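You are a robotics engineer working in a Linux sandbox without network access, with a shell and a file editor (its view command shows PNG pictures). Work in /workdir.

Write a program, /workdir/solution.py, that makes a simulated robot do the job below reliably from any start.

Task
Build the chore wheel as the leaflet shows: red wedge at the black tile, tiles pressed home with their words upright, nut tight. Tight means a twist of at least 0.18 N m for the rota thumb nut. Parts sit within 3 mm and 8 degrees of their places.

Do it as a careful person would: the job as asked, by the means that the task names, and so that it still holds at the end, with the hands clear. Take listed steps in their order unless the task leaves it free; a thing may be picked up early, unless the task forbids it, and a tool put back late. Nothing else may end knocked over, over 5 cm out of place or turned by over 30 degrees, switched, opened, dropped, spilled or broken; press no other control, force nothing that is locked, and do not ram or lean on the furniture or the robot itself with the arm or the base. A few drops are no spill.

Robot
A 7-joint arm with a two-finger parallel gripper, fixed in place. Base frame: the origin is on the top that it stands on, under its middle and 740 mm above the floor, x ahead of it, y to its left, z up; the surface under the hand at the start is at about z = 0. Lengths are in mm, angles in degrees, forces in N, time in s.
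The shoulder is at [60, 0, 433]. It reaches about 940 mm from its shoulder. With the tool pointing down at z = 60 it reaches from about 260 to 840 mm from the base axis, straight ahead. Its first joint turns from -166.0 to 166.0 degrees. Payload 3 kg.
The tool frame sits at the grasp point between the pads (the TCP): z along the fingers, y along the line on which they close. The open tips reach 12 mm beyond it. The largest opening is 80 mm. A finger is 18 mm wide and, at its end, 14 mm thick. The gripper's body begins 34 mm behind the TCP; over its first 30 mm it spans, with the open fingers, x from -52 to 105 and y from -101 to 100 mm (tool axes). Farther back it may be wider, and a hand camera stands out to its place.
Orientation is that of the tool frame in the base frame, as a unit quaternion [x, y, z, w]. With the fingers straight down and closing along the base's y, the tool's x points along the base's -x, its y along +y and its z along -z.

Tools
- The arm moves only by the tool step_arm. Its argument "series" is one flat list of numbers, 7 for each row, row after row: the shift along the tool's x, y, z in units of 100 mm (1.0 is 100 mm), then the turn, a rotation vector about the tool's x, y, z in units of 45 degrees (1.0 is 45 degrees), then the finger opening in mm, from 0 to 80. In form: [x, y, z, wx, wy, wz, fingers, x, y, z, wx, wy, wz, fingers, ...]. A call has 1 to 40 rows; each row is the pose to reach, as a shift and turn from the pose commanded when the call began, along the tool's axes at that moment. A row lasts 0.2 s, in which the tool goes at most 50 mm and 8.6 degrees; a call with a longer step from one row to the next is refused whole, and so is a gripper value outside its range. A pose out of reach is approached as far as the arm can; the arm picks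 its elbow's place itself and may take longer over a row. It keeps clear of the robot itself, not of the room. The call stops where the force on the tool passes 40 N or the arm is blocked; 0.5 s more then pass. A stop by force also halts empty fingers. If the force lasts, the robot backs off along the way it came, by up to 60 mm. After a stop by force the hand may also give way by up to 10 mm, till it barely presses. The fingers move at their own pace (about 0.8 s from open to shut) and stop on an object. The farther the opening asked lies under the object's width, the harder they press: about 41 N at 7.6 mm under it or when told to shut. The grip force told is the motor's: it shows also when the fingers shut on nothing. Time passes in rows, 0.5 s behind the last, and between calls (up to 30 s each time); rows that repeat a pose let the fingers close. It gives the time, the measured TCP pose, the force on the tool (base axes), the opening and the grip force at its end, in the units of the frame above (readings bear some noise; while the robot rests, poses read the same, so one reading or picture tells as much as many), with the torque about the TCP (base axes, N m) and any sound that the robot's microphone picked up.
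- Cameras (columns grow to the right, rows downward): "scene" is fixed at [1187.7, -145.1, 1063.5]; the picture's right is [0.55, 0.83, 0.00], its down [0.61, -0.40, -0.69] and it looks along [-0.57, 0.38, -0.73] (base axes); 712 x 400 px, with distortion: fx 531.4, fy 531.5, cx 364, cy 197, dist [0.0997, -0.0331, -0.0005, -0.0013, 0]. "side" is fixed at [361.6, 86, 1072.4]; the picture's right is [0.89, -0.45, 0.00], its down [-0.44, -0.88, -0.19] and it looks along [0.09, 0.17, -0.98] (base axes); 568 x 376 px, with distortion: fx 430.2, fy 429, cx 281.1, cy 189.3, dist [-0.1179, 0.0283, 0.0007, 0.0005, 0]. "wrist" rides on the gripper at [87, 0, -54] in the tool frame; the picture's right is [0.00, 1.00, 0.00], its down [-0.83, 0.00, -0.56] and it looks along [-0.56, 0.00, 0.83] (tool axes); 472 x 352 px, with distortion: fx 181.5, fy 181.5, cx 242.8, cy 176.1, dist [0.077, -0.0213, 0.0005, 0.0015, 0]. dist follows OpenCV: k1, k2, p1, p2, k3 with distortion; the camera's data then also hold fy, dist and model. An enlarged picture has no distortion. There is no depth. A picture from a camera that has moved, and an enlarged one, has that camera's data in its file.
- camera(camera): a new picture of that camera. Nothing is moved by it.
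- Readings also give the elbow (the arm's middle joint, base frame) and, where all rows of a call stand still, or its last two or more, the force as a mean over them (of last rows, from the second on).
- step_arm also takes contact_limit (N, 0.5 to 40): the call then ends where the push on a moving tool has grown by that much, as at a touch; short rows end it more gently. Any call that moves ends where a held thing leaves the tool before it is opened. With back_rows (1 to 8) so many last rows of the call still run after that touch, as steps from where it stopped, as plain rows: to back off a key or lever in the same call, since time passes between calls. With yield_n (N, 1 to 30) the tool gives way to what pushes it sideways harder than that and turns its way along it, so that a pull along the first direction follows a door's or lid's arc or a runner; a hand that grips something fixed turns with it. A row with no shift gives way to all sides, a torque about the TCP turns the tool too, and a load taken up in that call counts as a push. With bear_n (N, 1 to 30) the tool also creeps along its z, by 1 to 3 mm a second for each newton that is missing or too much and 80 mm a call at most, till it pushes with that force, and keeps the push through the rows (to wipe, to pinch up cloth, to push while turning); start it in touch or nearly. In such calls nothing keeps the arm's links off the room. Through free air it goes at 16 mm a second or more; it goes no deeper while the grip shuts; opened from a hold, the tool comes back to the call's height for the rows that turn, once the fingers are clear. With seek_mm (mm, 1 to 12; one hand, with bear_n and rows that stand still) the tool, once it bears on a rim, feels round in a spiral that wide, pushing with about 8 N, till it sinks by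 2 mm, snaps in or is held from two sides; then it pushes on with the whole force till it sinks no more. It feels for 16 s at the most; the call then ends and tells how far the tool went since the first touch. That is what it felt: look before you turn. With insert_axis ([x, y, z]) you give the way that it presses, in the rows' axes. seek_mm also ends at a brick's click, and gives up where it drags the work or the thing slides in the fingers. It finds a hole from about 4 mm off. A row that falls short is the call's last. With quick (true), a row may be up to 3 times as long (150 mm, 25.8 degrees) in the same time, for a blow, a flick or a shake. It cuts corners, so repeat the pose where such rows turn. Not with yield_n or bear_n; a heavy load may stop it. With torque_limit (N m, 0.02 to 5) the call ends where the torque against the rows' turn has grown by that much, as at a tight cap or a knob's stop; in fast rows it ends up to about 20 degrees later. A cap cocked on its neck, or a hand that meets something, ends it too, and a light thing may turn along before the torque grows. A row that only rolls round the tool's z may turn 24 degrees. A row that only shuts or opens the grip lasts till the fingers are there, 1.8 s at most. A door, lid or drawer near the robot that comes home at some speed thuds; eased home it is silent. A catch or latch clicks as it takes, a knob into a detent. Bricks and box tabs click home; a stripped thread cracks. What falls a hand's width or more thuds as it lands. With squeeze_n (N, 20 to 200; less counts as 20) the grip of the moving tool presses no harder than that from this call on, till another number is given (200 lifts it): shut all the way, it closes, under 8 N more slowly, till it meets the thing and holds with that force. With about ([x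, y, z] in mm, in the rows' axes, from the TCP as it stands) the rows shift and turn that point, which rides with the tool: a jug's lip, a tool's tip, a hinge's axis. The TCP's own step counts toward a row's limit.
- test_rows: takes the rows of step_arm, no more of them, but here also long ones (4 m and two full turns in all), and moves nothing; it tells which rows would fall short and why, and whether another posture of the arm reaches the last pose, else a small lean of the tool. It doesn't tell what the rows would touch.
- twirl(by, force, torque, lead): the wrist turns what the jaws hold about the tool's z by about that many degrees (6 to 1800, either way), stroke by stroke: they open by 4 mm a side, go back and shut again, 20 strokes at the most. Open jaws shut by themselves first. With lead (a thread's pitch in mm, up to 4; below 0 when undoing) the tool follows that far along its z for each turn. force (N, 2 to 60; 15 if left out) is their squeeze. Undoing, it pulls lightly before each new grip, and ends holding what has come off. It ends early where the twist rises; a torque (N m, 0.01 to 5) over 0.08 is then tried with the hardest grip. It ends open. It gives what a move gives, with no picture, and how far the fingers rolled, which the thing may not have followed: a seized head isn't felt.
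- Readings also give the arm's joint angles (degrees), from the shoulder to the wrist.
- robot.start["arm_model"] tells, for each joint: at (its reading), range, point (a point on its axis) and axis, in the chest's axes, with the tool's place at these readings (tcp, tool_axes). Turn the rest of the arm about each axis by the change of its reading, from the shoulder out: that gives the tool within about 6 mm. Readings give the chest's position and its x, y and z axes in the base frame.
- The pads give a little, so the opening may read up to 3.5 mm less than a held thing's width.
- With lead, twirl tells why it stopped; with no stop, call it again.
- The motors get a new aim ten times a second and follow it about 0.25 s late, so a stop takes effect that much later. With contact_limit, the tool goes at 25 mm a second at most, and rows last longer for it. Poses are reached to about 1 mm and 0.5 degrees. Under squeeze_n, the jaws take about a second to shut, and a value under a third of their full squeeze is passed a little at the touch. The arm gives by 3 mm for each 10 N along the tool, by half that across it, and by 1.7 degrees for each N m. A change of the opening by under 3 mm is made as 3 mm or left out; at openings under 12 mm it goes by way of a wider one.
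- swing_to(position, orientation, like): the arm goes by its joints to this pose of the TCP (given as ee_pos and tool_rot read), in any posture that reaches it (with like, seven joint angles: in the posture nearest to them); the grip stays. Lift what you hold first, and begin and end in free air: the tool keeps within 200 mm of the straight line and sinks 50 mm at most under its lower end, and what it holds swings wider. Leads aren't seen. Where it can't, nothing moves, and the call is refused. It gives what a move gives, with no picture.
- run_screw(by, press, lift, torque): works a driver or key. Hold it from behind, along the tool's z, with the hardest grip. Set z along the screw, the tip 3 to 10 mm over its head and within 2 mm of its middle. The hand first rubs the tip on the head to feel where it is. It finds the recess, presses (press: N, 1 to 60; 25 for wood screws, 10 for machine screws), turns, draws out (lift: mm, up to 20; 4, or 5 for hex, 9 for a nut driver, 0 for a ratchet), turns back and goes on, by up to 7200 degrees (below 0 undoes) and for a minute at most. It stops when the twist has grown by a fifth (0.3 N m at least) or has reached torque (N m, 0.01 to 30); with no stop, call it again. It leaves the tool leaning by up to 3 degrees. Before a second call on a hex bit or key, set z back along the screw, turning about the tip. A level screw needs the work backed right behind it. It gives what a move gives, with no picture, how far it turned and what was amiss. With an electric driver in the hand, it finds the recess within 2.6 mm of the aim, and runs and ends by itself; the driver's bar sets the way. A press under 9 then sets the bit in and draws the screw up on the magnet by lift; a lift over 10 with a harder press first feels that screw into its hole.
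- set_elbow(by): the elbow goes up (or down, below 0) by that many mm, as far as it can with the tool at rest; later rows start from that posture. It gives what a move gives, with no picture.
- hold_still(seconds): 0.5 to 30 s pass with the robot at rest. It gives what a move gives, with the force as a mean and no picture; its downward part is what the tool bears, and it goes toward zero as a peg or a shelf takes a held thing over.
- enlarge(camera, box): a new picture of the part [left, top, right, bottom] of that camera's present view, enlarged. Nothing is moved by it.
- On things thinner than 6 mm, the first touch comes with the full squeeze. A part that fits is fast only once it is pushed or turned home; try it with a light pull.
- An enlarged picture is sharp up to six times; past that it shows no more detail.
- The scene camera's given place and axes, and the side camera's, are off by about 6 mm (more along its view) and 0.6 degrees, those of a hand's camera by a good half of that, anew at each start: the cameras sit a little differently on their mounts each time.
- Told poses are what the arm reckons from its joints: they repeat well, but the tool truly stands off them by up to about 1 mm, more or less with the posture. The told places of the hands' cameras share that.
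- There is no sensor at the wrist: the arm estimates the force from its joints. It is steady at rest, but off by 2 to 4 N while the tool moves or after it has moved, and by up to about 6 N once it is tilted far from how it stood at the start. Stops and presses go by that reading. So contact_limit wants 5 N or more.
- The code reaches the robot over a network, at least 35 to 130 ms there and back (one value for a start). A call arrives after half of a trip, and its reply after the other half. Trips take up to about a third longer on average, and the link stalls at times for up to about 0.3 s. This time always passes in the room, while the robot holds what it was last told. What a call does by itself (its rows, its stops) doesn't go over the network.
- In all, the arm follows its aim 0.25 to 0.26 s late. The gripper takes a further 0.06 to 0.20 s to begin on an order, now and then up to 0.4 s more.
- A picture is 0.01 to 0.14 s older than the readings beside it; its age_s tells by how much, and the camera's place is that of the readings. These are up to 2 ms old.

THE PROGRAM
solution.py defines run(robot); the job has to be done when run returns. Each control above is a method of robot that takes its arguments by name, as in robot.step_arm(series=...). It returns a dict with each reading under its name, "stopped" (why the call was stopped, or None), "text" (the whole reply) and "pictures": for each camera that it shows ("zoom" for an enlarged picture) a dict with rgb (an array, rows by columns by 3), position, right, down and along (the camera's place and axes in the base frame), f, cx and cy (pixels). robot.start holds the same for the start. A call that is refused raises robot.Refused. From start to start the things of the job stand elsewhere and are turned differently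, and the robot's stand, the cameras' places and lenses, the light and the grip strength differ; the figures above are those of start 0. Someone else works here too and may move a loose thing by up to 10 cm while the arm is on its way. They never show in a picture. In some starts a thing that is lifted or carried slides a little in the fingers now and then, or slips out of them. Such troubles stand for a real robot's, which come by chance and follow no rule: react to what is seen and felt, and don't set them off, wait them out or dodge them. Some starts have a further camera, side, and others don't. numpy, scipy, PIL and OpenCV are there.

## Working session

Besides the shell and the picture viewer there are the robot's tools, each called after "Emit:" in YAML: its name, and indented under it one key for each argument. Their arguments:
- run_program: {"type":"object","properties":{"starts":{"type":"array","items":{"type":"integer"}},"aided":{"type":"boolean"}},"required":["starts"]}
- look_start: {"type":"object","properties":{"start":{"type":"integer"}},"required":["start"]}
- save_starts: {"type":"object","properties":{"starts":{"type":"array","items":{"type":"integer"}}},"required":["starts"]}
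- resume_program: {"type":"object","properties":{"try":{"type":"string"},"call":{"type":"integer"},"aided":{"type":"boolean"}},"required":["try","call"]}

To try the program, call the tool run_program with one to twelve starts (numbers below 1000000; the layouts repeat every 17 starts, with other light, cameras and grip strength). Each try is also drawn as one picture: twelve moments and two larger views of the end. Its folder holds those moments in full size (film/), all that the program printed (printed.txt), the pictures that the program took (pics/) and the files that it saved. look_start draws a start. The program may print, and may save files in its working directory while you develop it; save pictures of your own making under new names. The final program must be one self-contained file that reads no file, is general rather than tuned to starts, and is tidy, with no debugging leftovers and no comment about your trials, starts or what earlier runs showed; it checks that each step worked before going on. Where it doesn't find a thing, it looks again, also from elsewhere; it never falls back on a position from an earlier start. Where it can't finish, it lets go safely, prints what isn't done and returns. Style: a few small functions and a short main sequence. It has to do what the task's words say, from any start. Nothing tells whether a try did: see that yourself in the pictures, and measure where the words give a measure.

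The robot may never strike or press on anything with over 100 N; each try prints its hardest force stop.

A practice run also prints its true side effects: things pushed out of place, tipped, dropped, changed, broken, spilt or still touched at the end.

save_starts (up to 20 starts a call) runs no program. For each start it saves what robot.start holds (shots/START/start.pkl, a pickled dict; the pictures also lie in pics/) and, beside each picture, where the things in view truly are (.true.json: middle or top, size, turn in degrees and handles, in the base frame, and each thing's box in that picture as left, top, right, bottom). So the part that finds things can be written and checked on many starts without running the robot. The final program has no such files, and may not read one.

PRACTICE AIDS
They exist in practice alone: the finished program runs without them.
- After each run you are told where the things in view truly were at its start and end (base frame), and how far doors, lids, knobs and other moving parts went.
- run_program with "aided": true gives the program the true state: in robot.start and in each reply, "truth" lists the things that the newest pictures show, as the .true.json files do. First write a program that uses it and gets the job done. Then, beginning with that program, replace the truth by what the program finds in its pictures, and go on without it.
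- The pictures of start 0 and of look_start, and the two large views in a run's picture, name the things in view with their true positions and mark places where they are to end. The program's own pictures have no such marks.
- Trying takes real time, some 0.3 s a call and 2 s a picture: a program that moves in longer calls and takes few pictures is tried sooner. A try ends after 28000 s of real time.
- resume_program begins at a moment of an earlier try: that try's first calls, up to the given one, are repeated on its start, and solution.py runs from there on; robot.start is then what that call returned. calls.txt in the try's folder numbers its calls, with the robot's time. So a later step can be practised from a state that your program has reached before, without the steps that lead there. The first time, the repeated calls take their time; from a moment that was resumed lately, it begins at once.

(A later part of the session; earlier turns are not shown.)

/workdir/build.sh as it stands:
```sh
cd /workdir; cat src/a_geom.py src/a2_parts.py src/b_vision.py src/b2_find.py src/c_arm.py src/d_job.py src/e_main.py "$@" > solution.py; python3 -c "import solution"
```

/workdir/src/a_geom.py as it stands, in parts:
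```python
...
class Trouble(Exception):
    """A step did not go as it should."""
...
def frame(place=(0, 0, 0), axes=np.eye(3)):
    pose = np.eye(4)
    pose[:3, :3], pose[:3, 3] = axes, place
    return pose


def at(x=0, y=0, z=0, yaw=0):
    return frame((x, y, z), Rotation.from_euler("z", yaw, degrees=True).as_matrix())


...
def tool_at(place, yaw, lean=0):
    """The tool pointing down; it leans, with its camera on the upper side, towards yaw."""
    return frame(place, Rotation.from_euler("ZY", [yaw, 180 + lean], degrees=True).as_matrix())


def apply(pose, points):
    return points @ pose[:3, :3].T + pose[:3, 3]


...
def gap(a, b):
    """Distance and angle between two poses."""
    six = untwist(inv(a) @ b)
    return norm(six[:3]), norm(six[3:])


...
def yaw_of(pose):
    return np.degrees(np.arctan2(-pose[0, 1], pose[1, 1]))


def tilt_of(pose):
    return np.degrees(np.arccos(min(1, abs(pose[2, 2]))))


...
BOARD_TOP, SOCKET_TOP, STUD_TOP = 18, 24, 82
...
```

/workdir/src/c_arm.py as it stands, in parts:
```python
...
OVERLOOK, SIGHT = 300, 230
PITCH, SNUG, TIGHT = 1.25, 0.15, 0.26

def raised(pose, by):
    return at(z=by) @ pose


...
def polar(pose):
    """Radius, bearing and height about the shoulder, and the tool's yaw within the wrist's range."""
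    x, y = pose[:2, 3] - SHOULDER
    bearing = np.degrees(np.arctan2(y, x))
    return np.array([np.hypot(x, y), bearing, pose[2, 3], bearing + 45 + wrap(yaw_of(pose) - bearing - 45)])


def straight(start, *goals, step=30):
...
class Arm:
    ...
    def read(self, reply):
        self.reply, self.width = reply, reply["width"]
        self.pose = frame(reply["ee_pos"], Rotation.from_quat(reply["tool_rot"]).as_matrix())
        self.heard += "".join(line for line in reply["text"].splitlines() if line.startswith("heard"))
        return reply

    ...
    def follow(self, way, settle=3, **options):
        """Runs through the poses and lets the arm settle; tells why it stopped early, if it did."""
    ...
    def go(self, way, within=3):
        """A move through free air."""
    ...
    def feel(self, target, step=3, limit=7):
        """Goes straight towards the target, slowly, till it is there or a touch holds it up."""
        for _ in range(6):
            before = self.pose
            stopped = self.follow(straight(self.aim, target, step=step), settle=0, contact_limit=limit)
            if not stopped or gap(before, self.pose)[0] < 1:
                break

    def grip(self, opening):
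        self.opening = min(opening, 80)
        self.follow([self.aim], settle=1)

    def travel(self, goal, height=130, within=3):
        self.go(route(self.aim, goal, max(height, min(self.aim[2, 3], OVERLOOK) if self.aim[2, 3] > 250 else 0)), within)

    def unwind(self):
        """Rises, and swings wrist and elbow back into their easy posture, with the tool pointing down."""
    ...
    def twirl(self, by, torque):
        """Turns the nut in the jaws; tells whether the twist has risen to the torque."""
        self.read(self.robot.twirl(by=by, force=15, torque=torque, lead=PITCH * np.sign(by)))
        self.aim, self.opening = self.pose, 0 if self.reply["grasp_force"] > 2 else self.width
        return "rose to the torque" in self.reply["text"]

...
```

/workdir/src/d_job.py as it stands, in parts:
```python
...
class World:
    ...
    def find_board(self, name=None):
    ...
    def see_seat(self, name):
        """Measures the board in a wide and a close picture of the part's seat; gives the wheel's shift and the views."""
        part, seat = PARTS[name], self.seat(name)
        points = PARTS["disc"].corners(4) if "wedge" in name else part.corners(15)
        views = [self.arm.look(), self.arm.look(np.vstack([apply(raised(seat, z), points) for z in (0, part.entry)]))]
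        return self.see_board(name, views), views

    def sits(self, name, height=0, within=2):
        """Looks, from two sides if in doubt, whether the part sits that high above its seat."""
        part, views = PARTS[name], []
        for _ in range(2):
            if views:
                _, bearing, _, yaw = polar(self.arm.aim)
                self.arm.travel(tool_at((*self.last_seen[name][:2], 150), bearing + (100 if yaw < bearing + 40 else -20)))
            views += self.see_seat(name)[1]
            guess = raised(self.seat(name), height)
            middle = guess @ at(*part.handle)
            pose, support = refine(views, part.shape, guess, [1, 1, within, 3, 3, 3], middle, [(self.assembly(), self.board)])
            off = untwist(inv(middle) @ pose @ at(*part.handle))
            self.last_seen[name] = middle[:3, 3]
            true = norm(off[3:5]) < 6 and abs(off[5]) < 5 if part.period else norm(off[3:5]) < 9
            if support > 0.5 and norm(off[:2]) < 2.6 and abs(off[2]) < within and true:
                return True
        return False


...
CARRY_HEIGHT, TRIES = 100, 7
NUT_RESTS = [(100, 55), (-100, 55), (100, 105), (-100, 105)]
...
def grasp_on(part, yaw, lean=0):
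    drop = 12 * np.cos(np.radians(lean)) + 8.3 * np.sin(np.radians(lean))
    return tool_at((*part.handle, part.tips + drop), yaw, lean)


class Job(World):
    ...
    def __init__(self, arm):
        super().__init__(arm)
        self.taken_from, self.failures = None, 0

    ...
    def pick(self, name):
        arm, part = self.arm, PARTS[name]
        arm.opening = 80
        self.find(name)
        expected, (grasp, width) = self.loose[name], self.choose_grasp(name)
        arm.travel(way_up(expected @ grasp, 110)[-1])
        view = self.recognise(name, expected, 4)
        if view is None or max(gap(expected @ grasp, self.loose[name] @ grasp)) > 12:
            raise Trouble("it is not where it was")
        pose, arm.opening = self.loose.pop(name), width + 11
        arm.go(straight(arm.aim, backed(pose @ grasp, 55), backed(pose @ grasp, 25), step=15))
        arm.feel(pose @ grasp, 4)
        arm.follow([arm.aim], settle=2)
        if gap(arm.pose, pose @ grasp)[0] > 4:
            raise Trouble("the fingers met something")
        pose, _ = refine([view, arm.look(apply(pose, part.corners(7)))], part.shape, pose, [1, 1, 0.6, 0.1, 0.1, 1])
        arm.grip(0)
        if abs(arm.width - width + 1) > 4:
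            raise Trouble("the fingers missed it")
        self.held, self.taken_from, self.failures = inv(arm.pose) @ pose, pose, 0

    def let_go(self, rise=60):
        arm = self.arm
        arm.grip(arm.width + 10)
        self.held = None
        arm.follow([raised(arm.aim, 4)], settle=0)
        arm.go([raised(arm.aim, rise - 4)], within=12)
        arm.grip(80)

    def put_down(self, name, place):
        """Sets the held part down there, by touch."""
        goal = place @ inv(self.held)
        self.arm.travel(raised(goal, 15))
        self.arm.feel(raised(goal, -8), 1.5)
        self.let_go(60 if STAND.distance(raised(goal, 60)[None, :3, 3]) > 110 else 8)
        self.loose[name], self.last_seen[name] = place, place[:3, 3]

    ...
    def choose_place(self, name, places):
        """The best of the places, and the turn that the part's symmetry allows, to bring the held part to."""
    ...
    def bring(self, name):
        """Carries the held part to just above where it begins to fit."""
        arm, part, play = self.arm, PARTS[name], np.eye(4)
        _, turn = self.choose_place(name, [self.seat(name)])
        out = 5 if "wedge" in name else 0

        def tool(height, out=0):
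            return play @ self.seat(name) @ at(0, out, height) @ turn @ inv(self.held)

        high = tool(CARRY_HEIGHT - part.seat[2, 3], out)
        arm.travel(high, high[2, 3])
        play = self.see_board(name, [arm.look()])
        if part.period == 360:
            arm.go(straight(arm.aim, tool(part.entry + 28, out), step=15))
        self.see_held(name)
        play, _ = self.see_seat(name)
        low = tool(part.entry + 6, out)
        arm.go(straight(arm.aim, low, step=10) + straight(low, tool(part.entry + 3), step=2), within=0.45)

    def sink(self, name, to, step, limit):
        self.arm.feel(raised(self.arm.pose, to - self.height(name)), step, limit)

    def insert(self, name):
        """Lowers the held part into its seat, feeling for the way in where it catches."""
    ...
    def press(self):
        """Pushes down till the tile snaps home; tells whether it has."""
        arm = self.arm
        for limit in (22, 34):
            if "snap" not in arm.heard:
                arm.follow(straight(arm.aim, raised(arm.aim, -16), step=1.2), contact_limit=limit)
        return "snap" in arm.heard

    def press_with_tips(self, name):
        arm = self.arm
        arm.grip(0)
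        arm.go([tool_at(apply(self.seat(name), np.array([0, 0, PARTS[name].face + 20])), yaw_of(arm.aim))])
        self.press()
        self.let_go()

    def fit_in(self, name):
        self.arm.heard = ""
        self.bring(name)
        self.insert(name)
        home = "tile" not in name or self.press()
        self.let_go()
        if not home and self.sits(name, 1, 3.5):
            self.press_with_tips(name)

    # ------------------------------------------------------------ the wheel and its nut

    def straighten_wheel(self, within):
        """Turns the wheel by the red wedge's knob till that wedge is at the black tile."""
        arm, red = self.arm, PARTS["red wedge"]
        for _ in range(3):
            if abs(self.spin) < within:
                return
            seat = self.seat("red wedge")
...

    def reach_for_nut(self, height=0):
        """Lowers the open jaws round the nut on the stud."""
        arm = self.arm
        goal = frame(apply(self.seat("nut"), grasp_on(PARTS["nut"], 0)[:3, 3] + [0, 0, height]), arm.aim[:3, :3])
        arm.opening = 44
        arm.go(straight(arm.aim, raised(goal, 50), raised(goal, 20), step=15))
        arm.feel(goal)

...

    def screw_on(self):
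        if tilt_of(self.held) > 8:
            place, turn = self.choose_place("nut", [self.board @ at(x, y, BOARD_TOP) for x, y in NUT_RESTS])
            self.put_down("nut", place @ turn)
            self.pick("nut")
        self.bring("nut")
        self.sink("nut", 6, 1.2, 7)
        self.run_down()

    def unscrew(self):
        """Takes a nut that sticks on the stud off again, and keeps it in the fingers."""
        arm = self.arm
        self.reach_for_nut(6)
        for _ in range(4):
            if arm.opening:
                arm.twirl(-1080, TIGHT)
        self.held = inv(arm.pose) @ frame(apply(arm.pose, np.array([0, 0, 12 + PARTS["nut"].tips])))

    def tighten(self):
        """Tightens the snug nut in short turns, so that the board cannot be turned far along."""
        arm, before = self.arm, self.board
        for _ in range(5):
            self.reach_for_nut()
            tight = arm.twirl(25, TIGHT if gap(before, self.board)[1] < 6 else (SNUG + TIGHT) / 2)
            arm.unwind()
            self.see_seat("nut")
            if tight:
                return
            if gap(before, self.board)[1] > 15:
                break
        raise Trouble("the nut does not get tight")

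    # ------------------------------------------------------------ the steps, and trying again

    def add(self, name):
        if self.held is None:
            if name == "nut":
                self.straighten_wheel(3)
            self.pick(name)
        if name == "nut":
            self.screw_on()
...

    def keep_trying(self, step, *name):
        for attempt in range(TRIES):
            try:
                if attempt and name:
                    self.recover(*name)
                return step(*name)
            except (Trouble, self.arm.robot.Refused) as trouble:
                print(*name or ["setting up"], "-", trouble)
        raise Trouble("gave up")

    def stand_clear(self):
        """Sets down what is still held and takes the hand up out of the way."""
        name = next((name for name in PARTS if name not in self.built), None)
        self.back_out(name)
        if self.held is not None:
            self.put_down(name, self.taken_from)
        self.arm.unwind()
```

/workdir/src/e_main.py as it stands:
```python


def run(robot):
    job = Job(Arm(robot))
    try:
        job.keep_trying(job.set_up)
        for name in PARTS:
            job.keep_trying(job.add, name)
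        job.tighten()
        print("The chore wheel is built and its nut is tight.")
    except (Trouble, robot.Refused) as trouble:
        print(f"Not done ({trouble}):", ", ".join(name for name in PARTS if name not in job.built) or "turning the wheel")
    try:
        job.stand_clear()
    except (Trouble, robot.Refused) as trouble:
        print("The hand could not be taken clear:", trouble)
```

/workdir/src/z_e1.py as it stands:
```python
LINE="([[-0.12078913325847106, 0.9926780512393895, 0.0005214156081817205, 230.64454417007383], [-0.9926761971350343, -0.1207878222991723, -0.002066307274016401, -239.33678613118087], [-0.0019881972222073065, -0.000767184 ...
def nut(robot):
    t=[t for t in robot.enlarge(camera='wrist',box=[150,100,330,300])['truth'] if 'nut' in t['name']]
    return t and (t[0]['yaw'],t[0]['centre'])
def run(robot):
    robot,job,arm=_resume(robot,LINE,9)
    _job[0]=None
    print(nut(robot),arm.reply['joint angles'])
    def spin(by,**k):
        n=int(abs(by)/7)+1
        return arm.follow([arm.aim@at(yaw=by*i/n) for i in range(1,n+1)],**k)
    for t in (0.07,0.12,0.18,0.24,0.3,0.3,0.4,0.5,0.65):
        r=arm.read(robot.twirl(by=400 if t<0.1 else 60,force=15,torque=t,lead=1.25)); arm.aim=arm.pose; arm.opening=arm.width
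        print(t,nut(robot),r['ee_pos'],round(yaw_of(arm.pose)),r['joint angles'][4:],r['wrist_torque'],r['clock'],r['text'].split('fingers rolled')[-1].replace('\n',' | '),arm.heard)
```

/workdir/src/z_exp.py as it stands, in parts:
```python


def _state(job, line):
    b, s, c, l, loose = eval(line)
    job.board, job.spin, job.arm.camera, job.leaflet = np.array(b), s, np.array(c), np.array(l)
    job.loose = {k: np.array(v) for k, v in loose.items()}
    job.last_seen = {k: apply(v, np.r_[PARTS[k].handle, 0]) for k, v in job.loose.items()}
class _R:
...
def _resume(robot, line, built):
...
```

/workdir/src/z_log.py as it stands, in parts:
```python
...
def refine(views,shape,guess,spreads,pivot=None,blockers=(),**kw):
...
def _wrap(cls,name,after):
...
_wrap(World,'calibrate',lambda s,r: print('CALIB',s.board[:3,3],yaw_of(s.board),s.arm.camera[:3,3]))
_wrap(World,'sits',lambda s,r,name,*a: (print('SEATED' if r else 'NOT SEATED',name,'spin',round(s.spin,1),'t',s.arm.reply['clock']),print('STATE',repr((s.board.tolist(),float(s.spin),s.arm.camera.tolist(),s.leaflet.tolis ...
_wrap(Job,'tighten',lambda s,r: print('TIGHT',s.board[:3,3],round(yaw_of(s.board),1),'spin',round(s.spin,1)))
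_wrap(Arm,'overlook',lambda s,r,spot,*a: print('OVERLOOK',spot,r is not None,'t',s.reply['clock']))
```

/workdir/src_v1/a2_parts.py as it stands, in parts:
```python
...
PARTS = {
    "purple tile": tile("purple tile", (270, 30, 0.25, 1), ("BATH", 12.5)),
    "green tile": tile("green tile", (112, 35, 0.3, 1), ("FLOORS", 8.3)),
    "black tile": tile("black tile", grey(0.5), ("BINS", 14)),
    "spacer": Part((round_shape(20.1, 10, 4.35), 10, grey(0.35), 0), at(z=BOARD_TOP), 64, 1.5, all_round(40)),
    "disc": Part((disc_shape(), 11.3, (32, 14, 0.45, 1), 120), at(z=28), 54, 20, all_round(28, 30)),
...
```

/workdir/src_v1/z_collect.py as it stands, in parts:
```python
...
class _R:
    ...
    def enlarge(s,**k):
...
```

```bash
cd /workdir && python3 - <<'EOF'
def sub(path, old, new):
    s=open(path).read(); assert s.count(old)==1,(path,old,s.count(old)); open(path,'w').write(s.replace(old,new))
A='src/c_arm.py'; J='src/d_job.py'
sub(A,'PITCH, SNUG, TIGHT = 1.25, 0.15, 0.26','PITCH, SNUG, JUST_TIGHT, TIGHT = 1.25, 0.15, 0.21, 0.26')
sub(J,'''        part, views = PARTS[name], []
        for _ in range(2):
            if views:
                _, bearing, _, yaw = polar(self.arm.aim)
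                self.arm.travel(tool_at((*self.last_seen[name][:2], 150), bearing + (100 if yaw < bearing + 40 else -20)))
''','''        part, views = PARTS[name], []
        for _ in range(2):
            _, bearing, level, yaw = polar(self.arm.aim)
            if views or level > 240:
                self.arm.travel(tool_at((*self.last_seen[name][:2], 150), bearing + (100 if yaw < bearing + 40 else -20)))
''')
sub(J,'''            self.last_seen[name] = middle[:3, 3]
            true =''','''            true =''')
s=open(J).read()
a=s.index('    def fit_in'); b=s.index('    # ------------------------------------------------------------ the wheel and its nut')
s=s[:a]+'''    def fit_in(self, name):
        self.bring(name)
        self.insert(name)
        if "tile" in name:
            self.press()
        self.let_go()

'''+s[b:]
a=s.index('    def reach_for_nut'); b=s.index('    def keep_trying')
s=s[:a]+'''    def screw_on(self):
        """Sets the held nut on the stud and turns it down till it is snug."""
        arm = self.arm
        if tilt_of(self.held) > 8:
            place, turn = self.choose_place("nut", [self.board @ at(x, y, BOARD_TOP) for x, y in NUT_RESTS])
            self.put_down("nut", place @ turn)
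            self.pick("nut")
        self.bring("nut")
        self.sink("nut", 6, 1.2, 7)
        self.held = None
        for _ in range(4):
            if arm.twirl(1080, SNUG) or arm.width < 35:
                break
        arm.unwind()

    def reach_for_nut(self, height=0):
        """Lowers the open jaws round the nut on the stud."""
        arm, grasp = self.arm, raised(grasp_on(PARTS["nut"], polar(self.board)[1] - yaw_of(self.board)), height)
        arm.opening = 44
        arm.travel(raised(self.seat("nut") @ grasp, 50))
        self.see_seat("nut")
        arm.go(straight(arm.aim, raised(self.seat("nut") @ grasp, 20), step=15))
        arm.feel(self.seat("nut") @ grasp)

    def unscrew(self):
        """Takes a nut that sticks on the stud off again, and keeps it in the fingers."""
        arm = self.arm
        self.reach_for_nut(6)
        for _ in range(4):
            arm.twirl(-1080, TIGHT)
            if arm.opening == 0:
                self.held = inv(arm.pose) @ frame(apply(arm.pose, np.array([0, 0, 12 + PARTS["nut"].tips])))
                break
        raise Trouble("it stuck on the stud")

    def tighten(self, name):
        """Tightens the snug nut in short turns, less hard if the board turns along."""
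        arm, before = self.arm, self.board
        for _ in range(5):
            self.reach_for_nut()
            if gap(self.leaflet, self.board)[1] > 20 and gap(before, self.board)[1] > 10:
                break
            tight = arm.twirl(20, TIGHT if gap(before, self.board)[1] < 5 else JUST_TIGHT)
            arm.unwind()
            if tight and self.sits(name, within=3) and abs(self.spin) < 8:
                return
        raise Trouble("it does not get tight with the wheel in place")

    # ------------------------------------------------------------ the steps, and trying again

    def is_home(self, name):
        """Whether a part that has been let go at its seat sits there; a tile gets its press if it lacks it."""
        seat = apply(self.seat(name), np.r_[PARTS[name].handle, 0])
        if self.held is not None or norm((self.last_seen.get(name, np.inf) - seat)[:2]) > 40:
            return False
        if "tile" in name and "snap" not in self.arm.heard and self.sits(name, 1, 3.5):
            self.press_with_tips(name)
        if self.sits(name, within=3 if name == "nut" else 2):
            return True
        if name == "nut" and self.sits(name, 7, 5):
            self.unscrew()
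        return False

    def add(self, name):
        if self.is_home(name):
            return self.built.append(name)
        if self.held is None:
            if name == "nut":
                self.straighten_wheel(3)
            self.pick(name)
        self.screw_on() if name == "nut" else self.fit_in(name)
        if not self.is_home(name):
            raise Trouble("it does not sit in its place")
        self.built.append(name)

    def back_out(self, name):
        """Comes clear of the work, and notes whether the part is still in the fingers."""
        arm = self.arm
        arm.follow([arm.aim], settle=2)
        if self.held is not None:
            pose = arm.pose @ self.held
            self.last_seen[name] = apply(pose, np.r_[PARTS[name].handle, 0])
            if arm.width < 5:
                self.held = None
            elif gap(pose, self.board)[0] < 160 and pose[2, 3] < CARRY_HEIGHT:
                arm.feel(raised(arm.pose, CARRY_HEIGHT - pose[2, 3]), 5, 15)
        if self.held is None and arm.opening == 0:
            arm.grip(arm.width + 10)

    def recover(self, name):
        self.back_out(name)
        self.failures += 1
        if self.held is not None and self.failures > 1:
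            self.put_down(name, self.taken_from)
            del self.loose[name]
        self.arm.unwind()
        self.find_board(name)

'''+s[b:]
open(J,'w').write(s)
sub(J,'''        low = tool(part.entry + 6, out)
''','''        low, self.last_seen[name] = tool(part.entry + 6, out), apply(self.seat(name), np.r_[part.handle, 0])
''')
sub(J,'''        self.held, self.taken_from, self.failures = inv(arm.pose) @ pose, pose, 0
''','''        self.held, self.taken_from, self.failures, arm.heard = inv(arm.pose) @ pose, pose, 0, ""
''')
sub('src/e_main.py','''        job.tighten()
''','''        job.keep_trying(job.tighten, "nut")
''')
sub('src/e_main.py','or "turning the wheel")','or "tightening the nut")')
sub('src/z_log.py',"_wrap(World,'sits',lambda s,r,name,*a: (","_wrap(World,'sits',lambda s,r,name,*a: (")
sub('src/z_log.py',"_wrap(Job,'tighten',lambda s,r: ","_wrap(Job,'tighten',lambda s,r,n: ")
line=open('/workdir/runs/020_start46/state.txt').read().strip().split('\n')[-1][6:]
open('/workdir/src/z_e1.py','w').write('''
LINE=%r
def run(robot):
    robot,job,arm=_resume(robot,LINE,9)
    job.loose={}; job.last_seen['nut']=job.seat('nut')[:3,3]; _now[0]='nut'
    job.recover('nut')
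    job.keep_trying(job.add,'nut')
    job.keep_trying(job.tighten,'nut')
    job.stand_clear()
''' % line)
EOF
sh build.sh src/z_log.py src/z_exp.py src/z_e1.py
```

```text
(no output)
```

Emit:
resume_program:
  try: "020_start46"
  call: 318

```text
start 46: the program crashed; ended at 1224 s after 163 calls; force stops 0; side effects: none; picture: runs/025_start46/film.png
truly, at the start (base frame, mm): rota board middle [251.0, -242.0, 41.0], turned -97.0 degrees; nylon spacer middle [188.0, -23.0, 9.0], turned 90.0 degrees; rota disc middle [315.0, 45.0, 23.0], turned -90.0 degrees; hub cap middle [188.0, 113.0, 17.0], turned 90.0 degrees; red room wedge middle [184.0, -486.0, 17.0], turned -90.0 degrees; yellow room wedge middle [346.0, -486.0, 17.0], turned -90.0 degrees; blue room wedge middle [265.0, -486.0, 17.0], turned -90.0 degrees; rota thumb nut middle [188.0, 45.0, 12.0], turned 90.0 degrees; black bins tile middle [179.0, -596.0, 13.0], turned 0.0 degrees; green floors tile middle [351.0, -596.0, 13.0], turned 0.0 degrees; purple bath tile middle [265.0, -596.0, 13.0], turned 0.0 degrees; chore wheel leaflet middle [543.0, -284.0, 133.0], turned -87.0 degrees; hulled strawberry middle [740.0, -400.0, 187.0], turned 90.0 degrees; green t-shirt middle [538.0, 129.0, 46.0], its own corners (two of the hem, then the upper outer ends) [[637.0, 86.0, 2.0], [605.0, 105.0, 2.0], [635.0, 169.0, 31.0], [635.0, 155.0, 4.0]], the middle of its top edge [480.0, 150.0, 79.0], 12% lying open; grey disc tray middle [270.0, 45.0, 6.0], turned -90.0 degrees; hulled strawberry middle [790.0, -400.0, 187.0], turned 90.0 degrees
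truly, at the end (base frame, mm): rota board middle [250.0, -239.0, 41.0], turned -96.0 degrees; nylon spacer middle [231.0, -238.0, 23.0], turned -6.0 degrees; rota disc middle [230.0, -238.0, 47.0], turned -97.0 degrees; hub cap middle [230.0, -238.0, 58.0], turned 8.0 degrees; red room wedge middle [270.0, -242.0, 46.0], turned -97.0 degrees; yellow room wedge middle [206.0, -270.0, 46.0], turned 143.0 degrees; blue room wedge middle [215.0, -201.0, 46.0], turned 24.0 degrees; rota thumb nut middle [231.0, -237.0, 87.0], turned -94.0 degrees; black bins tile middle [327.0, -247.0, 27.0], turned -96.0 degrees; green floors tile middle [151.0, -324.0, 27.0], turned -96.0 degrees; purple bath tile middle [170.0, -137.0, 27.0], turned -96.0 degrees; grey disc tray middle [270.0, 45.0, 6.0], turned -90.0 degrees; grey piece tray middle [264.0, -526.0, 6.0], turned -90.0 degrees; chore wheel leaflet middle [543.0, -284.0, 133.0], turned -87.0 degrees; blue network plug middle [447.0, -568.0, 7.0], turned 113.0 degrees; blue network plug middle [447.0, -608.0, 7.0], turned -61.0 degrees
cover [-0.06 -0.08  0.09  0.    0.01 -0.18] 0.55
  [136] see_wheel<find_board<recover [ -0.22   0.01   0.05  -0.01  -0.02 -11.48] 0.56
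BOARD [ 231.08 -238.3     0.92] -96.02226525084374 spin -0.9248903574567309
  [137] see_board<see_seat<sits [ 0.23  0.89 -0.15  0.02  0.06 -0.03] 0.77
  [138] see_wheel<see_board<see_seat [-0.54 -0.    0.24  0.09 -0.15 -0.26] 0.71
  [139] sits<is_home [ 0.21 -0.51  6.94 -1.18 -1.    0.15] 0.75
  [140] see_board<see_seat<sits [-0.43 -0.27 -0.06  0.02 -0.05  0.02] 0.71
  [141] see_wheel<see_board<see_seat [-0.3   0.12  0.5  -0.19  0.11  0.14] 0.71
  [142] sits<is_home [-0.22 -0.36  7.08 -1.63 -0.2  -0.7 ] 0.74
NOT SEATED nut spin -1.0 t 1164.6
  [143] see_board<see_seat<sits [ 0.   -0.02  0.03  0.01 -0.01 -0.  ] 0.71
  [144] see_wheel<see_board<see_seat [-0.29  0.14  0.52 -0.19  0.13 -0.01] 0.71
  [145] sits<is_home [-0.44 -0.5   0.07 -1.55  0.85 -2.33] 0.75
SEATED nut spin -1.1 t 1164.6
  [146] see_board<see_seat<reach_for_nut [ 0.28  0.28  0.14 -0.02 -0.   -0.02] 0.74
  [147] see_wheel<see_board<see_seat [-0.53  0.07  0.46 -0.05  0.01  0.12] 0.7
    feel<reach_for_nut [ 231.2 -237.2   93.5] F [1.0, -0.5, 0.6] w 42.9 j [0, 98, 0, -79] t 1172.7 
    twirl<unscrew<is_home [ 231.4 -237.4   93.3] F [0.4, -0.8, 0.5] w 45.4 j [-3, 97, 1, -94] t 1185.6 fingers rolled: -12.0 | strokes: 2 | stopped: the twist at the wrist rose to the torque asked for
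    twirl<unscrew<is_home [ 231.4 -237.2   93.2] F [-0.2, 0.4, 0.0] w 46.1 j [-6, 96, 3, -116] t 1198.2 fingers rolled: -11.0 | strokes: 2 | stopped: the twist at the wrist rose to the torque asked for
    twirl<unscrew<is_home [ 231.5 -237.1   93. ] F [-0.7, -1.0, -1.7] w 45.4 j [-8, 97, 3, -128] t 1211.0 fingers rolled: -2.0 | strokes: 2 | stopped: the twist at the wrist rose to the torque asked for
    twirl<unscrew<is_home [ 231.3 -236.7   92.7] F [-1.1, -0.1, -0.9] w 46.1 j [-10, 97, 4, -149] t 1224.0 fingers rolled: -12.0 | strokes: 2 | stopped: the twist at the wrist rose to the torque asked for
nut - it stuck on the stud
Traceback (most recent call last):
  File "solution.py", line 1281, in run
    job.keep_trying(job.add,'nut')
    ~~~~~~~~~~~~~~~^^^^^^^^^^^^^^^
  File "solution.py", line 1184, in keep_trying
    raise Trouble("gave up")
<run_path>.Trouble: gave up
```

```bash
cd /workdir && grep -v -E 'see_board<|see_wheel<' runs/025_start46/printed.txt | cut -c1-220 | head -44; wc -l solution.py; wc -l src/[a-e]*.py
```

```text
    back_out<recover [ 231.3 -238.6   95.6] F [-1.4, 0.2, -2.9] w 45.4 j [-44, 100, 23, -73] t 541.2 
    unwind<recover [ 246.9 -259.9  164.6] F [-2.1, -0.1, -0.8] w 45.4 j [-2, 0, 7, 0] t 546.4 
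OVERLOOK [ 230.64 -239.34    0.  ] True t 550.6
  [1] find_board<recover [-0.16 -1.72  0.49 -0.01  0.02 -0.91] 0.72
BOARD [ 231.44 -239.26    0.06] -96.90624345772129 spin -0.9321850944791279
  [13] sits<is_home [ 0.55 -0.98  5.62 -1.8  -0.98  0.15] 0.78
  [16] sits<is_home [-0.28 -0.24  5.03 -2.1  -0.33  1.85] 0.75
NOT SEATED nut spin -1.0 t 568.8
  [19] sits<is_home [ 0.07 -0.19 -2.29 -2.51 -0.59 -1.36] 0.72
SEATED nut spin -1.0 t 568.8
    feel<reach_for_nut [ 232.1 -238.9   94. ] F [-0.2, 0.3, 0.5] w 45.4 j [0, 96, 0, -78] t 576.9 
    twirl<unscrew<is_home [ 231.1 -237.8   95.8] F [0.9, -0.1, -1.4] w 46.4 j [-16, 96, 7, -56] t 647.5 fingers rolled: -675.0 | strokes: 7 | stopped: the twist at the wrist rose to the torque asked for
    twirl<unscrew<is_home [ 230.9 -238.6   95.5] F [-1.0, -1.1, -0.7] w 45.1 j [-15, 96, 6, -25] t 661.8 fingers rolled: -28.0 | strokes: 2 | stopped: the twist at the wrist rose to the torque asked for
    twirl<unscrew<is_home [ 231.2 -238.3   95.2] F [0.2, -1.4, -1.9] w 45.8 j [-16, 94, 7, -49] t 675.7 fingers rolled: -20.0 | strokes: 2 | stopped: the twist at the wrist rose to the torque asked for
    twirl<unscrew<is_home [ 231.3 -238.4   95. ] F [-2.0, -0.9, -0.1] w 44.5 j [-17, 93, 8, -59] t 688.5 fingers rolled: -2.0 | strokes: 2 | stopped: the twist at the wrist rose to the torque asked for
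nut - it stuck on the stud
    back_out<recover [ 231.3 -238.4   95. ] F [-2.0, -0.9, 0.0] w 44.5 j [-17, 93, 8, -59] t 689.7 
    unwind<recover [ 246.8 -259.8  165.2] F [-1.1, -0.6, -1.5] w 44.5 j [0, 2, 7, -1] t 694.7 
OVERLOOK [ 231.54 -238.81    0.  ] True t 698.9
  [22] find_board<recover [ 0.15 -2.62  0.52 -0.01  0.05 -1.09] 0.72
BOARD [ 231.41 -238.94    1.03] -97.0902526450913 spin -1.0841426492044
  [34] sits<is_home [ 0.22 -0.87  7.21 -2.06 -0.64 -0.17] 0.77
  [37] sits<is_home [-0.28 -0.34  6.83 -2.09  0.01 -0.24] 0.76
NOT SEATED nut spin -1.0 t 717.1
  [40] sits<is_home [-0.72 -0.7   0.44 -1.78  1.01 -1.46] 0.77
SEATED nut spin -1.0 t 717.1
    feel<reach_for_nut [ 230.8 -238.8   93.4] F [-1.0, -0.8, -0.9] w 44.5 j [0, 96, 0, -78] t 725.4 
    twirl<unscrew<is_home [ 231.4 -238.1   93.1] F [0.1, 0.2, -0.7] w 45.4 j [-3, 98, 1, -95] t 738.3 fingers rolled: -2.0 | strokes: 2 | stopped: the twist at the wrist rose to the torque asked for
    twirl<unscrew<is_home [ 231.2 -237.9   92.7] F [-0.8, -0.3, -0.9] w 46.1 j [-6, 98, 3, -118] t 751.5 fingers rolled: -11.0 | strokes: 2 | stopped: the twist at the wrist rose to the torque asked for
    twirl<unscrew<is_home [ 230.9 -238.2   92.4] F [-0.8, -2.0, -0.6] w 45.8 j [-10, 98, 5, -144] t 765.4 fingers rolled: -20.0 | strokes: 2 | stopped: the twist at the wrist rose to the torque asked for
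    twirl<unscrew<is_home [ 230.5 -238.3   92.2] F [0.3, -0.9, -1.4] w 44.5 j [-12, 98, 5, -153] t 777.5 fingers rolled: -8.0 | strokes: 2 | stopped: the twist at the wrist rose to the torque asked for
nut - it stuck on the stud
    back_out<recover [ 230.5 -238.3   92.2] F [0.4, -0.8, -1.5] w 44.5 j [-12, 98, 5, -153] t 778.7 
    unwind<recover [ 246.5 -259.8  164.7] F [-0.3, 1.3, -2.2] w 44.5 j [-2, 0, 7, 0] t 784.0 
OVERLOOK [ 231.26 -238.22    0.  ] True t 788.3
  [43] find_board<recover [-0.02 -2.5   0.33  0.    0.03 -0.97] 0.73
BOARD [ 231.26 -238.19    0.53] -96.96556183500796 spin -0.9215821300626231
  [55] sits<is_home [-0.01 -0.48  6.88 -1.86 -0.47 -0.47] 0.74
  [58] sits<is_home [-0.24 -0.4   6.95 -1.82  0.04  2.6 ] 0.75
NOT SEATED nut spin -1.0 t 806.3
  [61] sits<is_home [ 0.11 -0.11 -0.62 -1.61  0.25 -1.17] 0.76
SEATED nut spin -1.0 t 806.3
    feel<reach_for_nut [ 230.5 -238.4   93.9] F [-0.9, 0.1, 1.0] w 44.5 j [-1, 97, 0, -78] t 814.5 
    twirl<unscrew<is_home [ 231.6 -238.3   93.6] F [0.1, -0.4, 0.3] w 45.4 j [-3, 96, 1, -94] t 827.4 fingers rolled: -2.0 | strokes: 2 | stopped: the twist at the wrist rose to the torque asked for
1283 solution.py
   59 src/a2_parts.py
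  223 src/a_geom.py
   86 src/b2_find.py
  129 src/b_vision.py
  178 src/c_arm.py
  517 src/d_job.py
   16 src/e_main.py
 1208 total
```

```bash
cd /workdir && python3 - <<'EOF'
def sub(path, old, new):
    s=open(path).read(); assert s.count(old)==1,(path,old,s.count(old)); open(path,'w').write(s.replace(old,new))
A='src/c_arm.py'; J='src/d_job.py'
s=open(J).read()
a=s.index('    def unscrew'); b=s.index('    def tighten')
s=s[:a]+s[b:]
a=s.index('    def is_home'); b=s.index('    def add(self, name)')
s=s[:a]+'''    def is_home(self, name):
        """Whether a part let go at its seat sits there; a tile gets the press, the nut the turns that it lacks."""
        seat = apply(self.seat(name), np.r_[PARTS[name].handle, 0])
        if self.held is not None or norm((self.last_seen.get(name, np.inf) - seat)[:2]) > 40:
            return False
        if self.felt_home and self.sits(name):
            return True
        if name == "nut" and self.sits(name, 5, 7):
            self.reach_for_nut(5)
            self.run_down()
        elif "tile" in name and self.sits(name, 1, 3.5):
            self.press_with_tips(name)
        elif self.felt_home or name == "nut" or "tile" in name:
            return False
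        return self.sits(name)

'''+s[b:]
open(J,'w').write(s)
sub(J,'''        if "tile" in name:
            self.press()
        self.let_go()
''','''        self.felt_home = "tile" not in name or self.press()
        self.let_go()
''')
sub(J,'''        self.held = None
        for _ in range(4):
            if arm.twirl(1080, SNUG) or arm.width < 35:
                break
        arm.unwind()
''','''        self.run_down()

    def run_down(self):
        arm, self.held = self.arm, None
        for _ in range(4):
            self.felt_home = arm.twirl(1080, SNUG)
            if self.felt_home or arm.width < 35:
                break
        arm.unwind()
''')
sub(J,'''        arm = self.arm
        if tilt_of(self.held) > 8:''','''        if tilt_of(self.held) > 8:''')
sub(J,'''        self.held, self.taken_from, self.failures, arm.heard = inv(arm.pose) @ pose, pose, 0, ""
''','''        self.held, self.taken_from, self.failures = inv(arm.pose) @ pose, pose, 0
        self.felt_home, arm.heard = False, ""
''')
sub(J,'self.taken_from, self.failures = None, 0','self.taken_from, self.failures, self.felt_home = None, 0, False')
sub(J,'if tight and self.sits(name, within=3) and','if tight and self.sits(name) and')
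sub(J,'''    def sits(self, name, height=0, within=2):''','''    def sits(self, name, height=0, within=2.2):''')
sub(J,'''            pose, support = refine(views, part.shape, guess, [1, 1, within, 3, 3, 3],''','''            pose, support = refine(views, part.shape, guess, [1, 1, min(within, 4), 3, 3, 3],''')
sub(A,'lead=PITCH * np.sign(by)))','lead=PITCH))')
sub(A,'self.aim, self.opening = self.pose, 0 if self.reply["grasp_force"] > 2 else self.width','self.aim, self.opening = self.pose, self.width')
EOF
sh build.sh src/z_log.py src/z_exp.py src/z_e1.py
```

```text
(no output)
```

Emit:
resume_program:
  try: "020_start46"
  call: 318

```text
start 46: the program crashed; ended at 1503 s after 341 calls; force stops 0; side effects: none; picture: runs/026_start46/film.png
truly, at the start (base frame, mm): rota board middle [251.0, -242.0, 41.0], turned -97.0 degrees; nylon spacer middle [188.0, -23.0, 9.0], turned 90.0 degrees; rota disc middle [315.0, 45.0, 23.0], turned -90.0 degrees; hub cap middle [188.0, 113.0, 17.0], turned 90.0 degrees; red room wedge middle [184.0, -486.0, 17.0], turned -90.0 degrees; yellow room wedge middle [346.0, -486.0, 17.0], turned -90.0 degrees; blue room wedge middle [265.0, -486.0, 17.0], turned -90.0 degrees; rota thumb nut middle [188.0, 45.0, 12.0], turned 90.0 degrees; black bins tile middle [179.0, -596.0, 13.0], turned 0.0 degrees; green floors tile middle [351.0, -596.0, 13.0], turned 0.0 degrees; purple bath tile middle [265.0, -596.0, 13.0], turned 0.0 degrees; chore wheel leaflet middle [543.0, -284.0, 133.0], turned -87.0 degrees; hulled strawberry middle [740.0, -400.0, 187.0], turned 90.0 degrees; green t-shirt middle [538.0, 129.0, 46.0], its own corners (two of the hem, then the upper outer ends) [[637.0, 86.0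, 2.0], [605.0, 105.0, 2.0], [635.0, 169.0, 31.0], [635.0, 155.0, 4.0]], the middle of its top edge [480.0, 150.0, 79.0], 12% lying open; grey disc tray middle [270.0, 45.0, 6.0], turned -90.0 degrees; hulled strawberry middle [790.0, -400.0, 187.0], turned 90.0 degrees
truly, at the end (base frame, mm): rota board middle [253.0, -235.0, 41.0], turned -102.0 degrees; rota disc middle [234.0, -232.0, 47.0], turned -103.0 degrees; hub cap middle [234.0, -232.0, 58.0], turned 2.0 degrees; red room wedge middle [273.0, -240.0, 46.0], turned -103.0 degrees; yellow room wedge middle [207.0, -261.0, 46.0], turned 137.0 degrees; blue room wedge middle [222.0, -193.0, 46.0], turned 18.0 degrees; rota thumb nut middle [234.0, -231.0, 79.0], turned 150.0 degrees; black bins tile middle [329.0, -251.0, 27.0], turned -102.0 degrees; green floors tile middle [146.0, -309.0, 27.0], turned -102.0 degrees; purple bath tile middle [185.0, -125.0, 27.0], turned -102.0 degrees; chore wheel leaflet middle [543.0, -284.0, 133.0], turned -87.0 degrees; grey piece tray middle [264.0, -526.0, 6.0], turned -90.0 degrees; grey disc tray middle [270.0, 45.0, 6.0], turned -90.0 degrees; blue network plug middle [447.0, -568.0, 7.0], turned 113.0 degrees; blue network plug middle [447.0, -608.0, 7.0], turned -61.0 degrees
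423.2 
  [144] see_board<see_seat<reach_for_nut [ 0.27 -0.14  0.32 -0.02 -0.04  0.02] 0.78
  [145] see_wheel<see_board<see_seat [-0.22  0.03  0.5   0.03  0.02 -0.11] 0.73
    feel<reach_for_nut [ 234.7 -231.4   87.9] F [-0.9, -0.1, -1.4] w 42.9 j [1, 3, -13, -1] t 1429.6 
    twirl<tighten [ 234.7 -231.5   87.8] F [-1.3, -0.7, -1.8] w 45.8 j [5, 10, -13, 13] t 1435.7 fingers rolled: 20.0 | strokes: 1
    unwind<tighten [ 253.  -255.5  164.8] F [-2.4, -3.3, -1.7] w 45.8 j [-1, 2, 7, -2] t 1442.9 
  [146] see_board<see_seat<reach_for_nut [-0.51  0.16 -0.25  0.04  0.    0.06] 0.79
  [147] see_wheel<see_board<see_seat [-0.26 -0.02  0.48  0.04  0.03 -0.01] 0.73
    feel<reach_for_nut [ 235.2 -231.2   87.2] F [-0.5, 1.1, -1.2] w 42.9 j [1, 2, -13, 0] t 1449.5 
    twirl<tighten [ 234.9 -231.4   87.2] F [-1.1, -1.3, -1.6] w 45.8 j [5, 10, -13, 14] t 1455.3 fingers rolled: 20.0 | strokes: 1
    unwind<tighten [ 252.6 -255.5  164.8] F [1.1, -0.5, -0.2] w 45.8 j [-1, 2, 7, -2] t 1462.6 
  [148] see_board<see_seat<reach_for_nut [ 0.01 -0.37  0.16 -0.03 -0.01  0.01] 0.78
  [149] see_wheel<see_board<see_seat [-0.25 -0.02  0.48  0.05  0.05  0.03] 0.73
    feel<reach_for_nut [ 234.7 -231.9   87.9] F [-1.4, -1.6, -1.6] w 42.9 j [1, 2, -12, -1] t 1469.2 
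    twirl<tighten [ 234.6 -231.8   87.9] F [0.5, -1.8, 0.7] w 45.8 j [5, 10, -12, 13] t 1475.3 fingers rolled: 20.0 | strokes: 1
    unwind<tighten [ 253.  -255.6  165.2] F [0.0, -0.6, -1.5] w 45.8 j [-1, 2, 7, -2] t 1482.5 
  [150] see_board<see_seat<reach_for_nut [-0.02  0.09 -0.23  0.02 -0.02 -0.04] 0.78
  [151] see_wheel<see_board<see_seat [-0.27 -0.06  0.44  0.04  0.05 -0.  ] 0.73
    feel<reach_for_nut [ 234.2 -231.1   87.4] F [-1.1, -1.9, 0.8] w 42.9 j [2, 3, -12, -2] t 1489.2 
    twirl<tighten [ 234.4 -231.1   87.5] F [0.9, -1.2, 0.3] w 45.8 j [6, 11, -13, 12] t 1495.3 fingers rolled: 20.0 | strokes: 1
    unwind<tighten [ 252.7 -255.6  164.5] F [-1.5, -1.8, 0.3] w 45.8 j [-4, 3, 7, -2] t 1502.5 
nut - it does not get tight with the wheel in place
Traceback (most recent call last):
  File "solution.py", line 1277, in run
    job.keep_trying(job.tighten,'nut')
    ~~~~~~~~~~~~~~~^^^^^^^^^^^^^^^^^^^
  File "solution.py", line 1179, in keep_trying
    raise Trouble("gave up")
<run_path>.Trouble: gave up
```

```bash
cd /workdir && grep -E 'twirl|SEATED|BOARD' runs/026_start46/printed.txt | cut -c1-200 | head -24
```

```text
BOARD [ 231.82 -239.43    0.06] -96.99578943976505 spin -1.0926718054768938
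SEATED nut spin -1.2 t 561.4
    twirl<run_down<is_home [ 233.6 -233.5   90.2] F [0.4, -1.6, -2.1] w 45.4 j [18, 114, -9, 81] t 637.6 fingers rolled: 1080.0 | strokes: 7
    twirl<run_down<is_home [ 235.7 -231.3   87.8] F [-0.4, -0.9, -1.6] w 45.8 j [7, 98, -3, 59] t 687.2 fingers rolled: 536.0 | strokes: 5 | stopped: the twist at the wrist rose to the torque asked fo
SEATED nut spin -0.9 t 701.2
    twirl<tighten [ 234.9 -230.7   87.5] F [0.0, -0.2, -0.6] w 45.8 j [13, 25, -13, 0] t 725.5 fingers rolled: 20.0 | strokes: 2
    twirl<tighten [ 234.8 -231.2   87.7] F [0.9, -0.8, -0.7] w 45.8 j [5, 9, -13, 14] t 745.2 fingers rolled: 20.0 | strokes: 1
    twirl<tighten [ 235.  -231.2   87.6] F [-0.7, 0.2, 0.2] w 45.8 j [6, 12, -13, 12] t 764.8 fingers rolled: 20.0 | strokes: 1
    twirl<tighten [ 235.2 -230.6   87.6] F [-1.2, -0.7, -0.3] w 45.8 j [6, 12, -12, 12] t 784.2 fingers rolled: 20.0 | strokes: 1
    twirl<tighten [ 234.9 -231.4   87.9] F [0.5, -1.5, -0.3] w 45.8 j [6, 11, -12, 10] t 811.5 fingers rolled: 20.0 | strokes: 2
BOARD [ 235.14 -232.24    0.77] -101.91860412182164 spin -0.9620523724417936
    twirl<tighten [ 234.6 -231.1   87.7] F [0.0, 0.0, -1.1] w 45.8 j [23, 47, -14, -17] t 844.8 fingers rolled: 20.0 | strokes: 1
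    twirl<tighten [ 234.8 -231.7   87.8] F [-1.1, -0.4, -0.6] w 45.8 j [7, 14, -13, 10] t 863.7 fingers rolled: 20.0 | strokes: 1
    twirl<tighten [ 234.7 -231.6   87.9] F [0.4, -0.2, -0.3] w 45.8 j [6, 10, -12, 13] t 883.6 fingers rolled: 20.0 | strokes: 1
    twirl<tighten [ 234.6 -231.8   87.4] F [0.2, -1.6, 0.0] w 45.8 j [7, 13, -13, 11] t 903.3 fingers rolled: 20.0 | strokes: 1
    twirl<tighten [ 234.5 -231.8   88. ] F [-0.1, -1.2, -0.6] w 45.8 j [6, 10, -13, 12] t 923.4 fingers rolled: 20.0 | strokes: 1
BOARD [ 234.93 -232.54    0.69] -102.04073177347061 spin -0.8275663297335432
    twirl<tighten [ 234.6 -231.3   87.5] F [-1.7, -1.2, -1.7] w 45.8 j [122, 107, 47, -45] t 958.3 fingers rolled: 20.0 | strokes: 1
    twirl<tighten [ 234.8 -231.5   88.1] F [-0.3, 0.2, -2.2] w 45.8 j [5, 10, -12, 13] t 976.8 fingers rolled: 20.0 | strokes: 1
    twirl<tighten [ 234.6 -231.6   87.4] F [-0.9, -0.2, -2.4] w 45.8 j [5, 9, -13, 14] t 996.5 fingers rolled: 20.0 | strokes: 1
    twirl<tighten [ 234.7 -231.7   87.6] F [-0.9, -1.0, -2.1] w 45.8 j [7, 13, -13, 10] t 1016.2 fingers rolled: 20.0 | strokes: 1
    twirl<tighten [ 234.6 -231.7   87.6] F [-1.4, -0.1, 0.0] w 45.8 j [6, 12, -13, 12] t 1035.5 fingers rolled: 20.0 | strokes: 1
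BOARD [ 234.68 -231.84    0.44] -101.95641965088292 spin -0.867909804484963
    twirl<tighten [ 234.4 -231.6   87.7] F [-1.0, -1.6, -1.9] w 45.8 j [122, 106, 47, -44] t 1070.3 fingers rolled: 20.0 | strokes: 1
```

```bash
cd /workdir && grep -n -E "twirl|swing" runs/026_start46/calls.txt | head -8; grep -n "SEATED" runs/026_start46/printed.txt | head -3; python3 - <<'EOF'
line=open('/workdir/runs/026_start46/state.txt').read().strip().split('\n')[-1][6:]
open('/workdir/src/z_e1.py','w').write('''
LINE=%r
def nut(robot):
    t={t['name']:t for t in robot.enlarge(camera='wrist',box=[0,0,472,352])['truth']}
    return [t.get(k,{}).get('yaw') for k in ('rota thumb nut','rota board')]
def run(robot):
    robot,job,arm=_resume(robot,LINE,10)
    job.reach_for_nut()
    _job[0]=None
    print(nut(robot),arm.reply['joint angles'])
    for by,f,t in ((20,40,0.26),(20,40,0.26),(-60,40,0.6),(30,60,0.26),(30,60,0.26),(30,60,0.26),(-60,40,0.6),(45,40,0.26),(45,40,0.26),(-60,40,0.6),(60,15,0.26),(60,15,0.26),(60,15,0.26)):
        r=arm.read(robot.twirl(by=by,force=f,torque=t,lead=1.25*np.sign(by))); arm.aim=arm.pose; arm.opening=arm.width
        print(by,f,t,nut(robot),r['ee_pos'],round(yaw_of(arm.pose)),r['clock'],r['text'].split('fingers rolled')[-1].replace('\\n',' | '),arm.heard)
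''' % line)
EOF
sh build.sh src/z_log.py src/z_exp.py src/z_e1.py
```

```text
318:318 538.8 s twirl
323:323 546.4 s swing_to
335:335 637.6 s twirl
336:336 687.2 s twirl
338:338 694.9 s swing_to
349:349 725.5 s twirl
351:351 732.6 s swing_to
357:357 745.2 s twirl
18:SEATED nut spin -1.2 t 561.4
31:SEATED nut spin -0.9 t 701.2
```

Emit:
resume_program:
  try: "026_start46"
  call: 338
  aided: true

```text
start 46: the program ran to its end; ended at 801 s after 34 calls; force stops 1, the hardest at 71 N; side effects: none; picture: runs/027_start46/film.png
truly, at the start (base frame, mm): rota board middle [251.0, -242.0, 41.0], turned -97.0 degrees; nylon spacer middle [188.0, -23.0, 9.0], turned 90.0 degrees; rota disc middle [315.0, 45.0, 23.0], turned -90.0 degrees; hub cap middle [188.0, 113.0, 17.0], turned 90.0 degrees; red room wedge middle [184.0, -486.0, 17.0], turned -90.0 degrees; yellow room wedge middle [346.0, -486.0, 17.0], turned -90.0 degrees; blue room wedge middle [265.0, -486.0, 17.0], turned -90.0 degrees; rota thumb nut middle [188.0, 45.0, 12.0], turned 90.0 degrees; black bins tile middle [179.0, -596.0, 13.0], turned 0.0 degrees; green floors tile middle [351.0, -596.0, 13.0], turned 0.0 degrees; purple bath tile middle [265.0, -596.0, 13.0], turned 0.0 degrees; chore wheel leaflet middle [543.0, -284.0, 133.0], turned -87.0 degrees; hulled strawberry middle [740.0, -400.0, 187.0], turned 90.0 degrees; green t-shirt middle [538.0, 129.0, 46.0], its own corners (two of the hem, then the upper outer ends) [[637.0, 86.0, 2.0], [605.0, 105.0, 2.0], [635.0, 169.0, 31.0], [635.0, 155.0, 4.0]], the middle of its top edge [480.0, 150.0, 79.0], 12% lying open; grey disc tray middle [270.0, 45.0, 6.0], turned -90.0 degrees; hulled strawberry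 middle [790.0, -400.0, 187.0], turned 90.0 degrees
truly, at the end (base frame, mm): rota board middle [255.0, -233.0, 41.0], turned -103.0 degrees; rota disc middle [236.0, -228.0, 47.0], turned -105.0 degrees; hub cap middle [236.0, -228.0, 58.0], turned 0.0 degrees; red room wedge middle [275.0, -239.0, 46.0], turned -105.0 degrees; yellow room wedge middle [207.0, -257.0, 46.0], turned 135.0 degrees; blue room wedge middle [226.0, -190.0, 46.0], turned 15.0 degrees; rota thumb nut middle [236.0, -228.0, 79.0], turned 146.0 degrees; black bins tile middle [330.0, -251.0, 27.0], turned -103.0 degrees; green floors tile middle [146.0, -304.0, 27.0], turned -103.0 degrees; purple bath tile middle [190.0, -121.0, 27.0], turned -104.0 degrees; grey disc tray middle [270.0, 45.0, 6.0], turned -90.0 degrees; chore wheel leaflet middle [543.0, -284.0, 133.0], turned -87.0 degrees; grey piece tray middle [264.0, -526.0, 6.0], turned -90.0 degrees; blue network plug middle [447.0, -568.0, 7.0], turned 113.0 degrees; blue network plug middle [447.0, -608.0, 7.0], turned -61.0 degrees
  [1] see_board<see_seat<reach_for_nut [-0.14 -0.47 -0.16 -0.02  0.01 -0.01] 0.78
  [2] see_wheel<see_board<see_seat [-0.21 -0.    0.56  0.07  0.04  0.1 ] 0.72
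    feel<reach_for_nut [ 234.9 -231.6   88.2] F [0.4, -2.1, -1.3] w 42.9 j [3, 4, -12, -3] t 702.7 
[152.0, -102.0] [-54.7, 24.0, 2.6, 168.3, 4.2, -12.2, -2.9]
20 40 0.26 [149.0, -102.0] [235.1, -231.8, 87.7] -56 714.6 : 1.0 | strokes: 2 | stopped: the twist at the wrist rose to the torque asked for 
20 40 0.26 [149.0, -102.0] [235.1, -231.3, 87.7] -76 720.5 : 20.0 | strokes: 1 
-60 40 0.6 [-152.0, -102.0] [234.8, -230.9, 88.9] -16 727.0 : -60.0 | strokes: 1 
30 60 0.26 [-138.0, -102.0] [234.8, -230.9, 88.7] -46 732.6 : 30.0 | strokes: 1 
30 60 0.26 [-168.0, -102.0] [234.8, -230.9, 88.6] -76 738.2 : 30.0 | strokes: 1 
30 60 0.26 [162.0, -102.0] [235.0, -230.7, 88.5] -106 743.8 : 30.0 | strokes: 1 
-60 40 0.6 [-138.0, -102.0] [235.1, -230.9, 88.7] -46 750.2 : -60.0 | strokes: 1 
45 40 0.26 [177.0, -102.0] [235.2, -230.5, 89.6] -91 756.5 : 45.0 | strokes: 1 
45 40 0.26 [178.0, -102.0] [235.0, -230.0, 89.8] -92 759.7 : 1.0 | strokes: 1 
-60 40 0.6 [-122.0, -102.0] [235.7, -229.6, 90.0] -33 765.9 : -60.0 | strokes: 1 
60 15 0.26 [178.0, -102.0] [235.2, -229.8, 89.8] -92 772.7 : 60.0 | strokes: 1 
60 15 0.26 [148.0, -103.0] [236.0, -229.8, 90.1] -107 788.6 : 51.0 | strokes: 2 | stopped: the twist at the wrist rose to the torque asked for 
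60 15 0.26 [146.0, -103.0] [236.1, -229.5, 89.7] -110 800.6 : 1.0 | strokes: 2 | stopped: the twist at the wrist rose to the torque asked for
```

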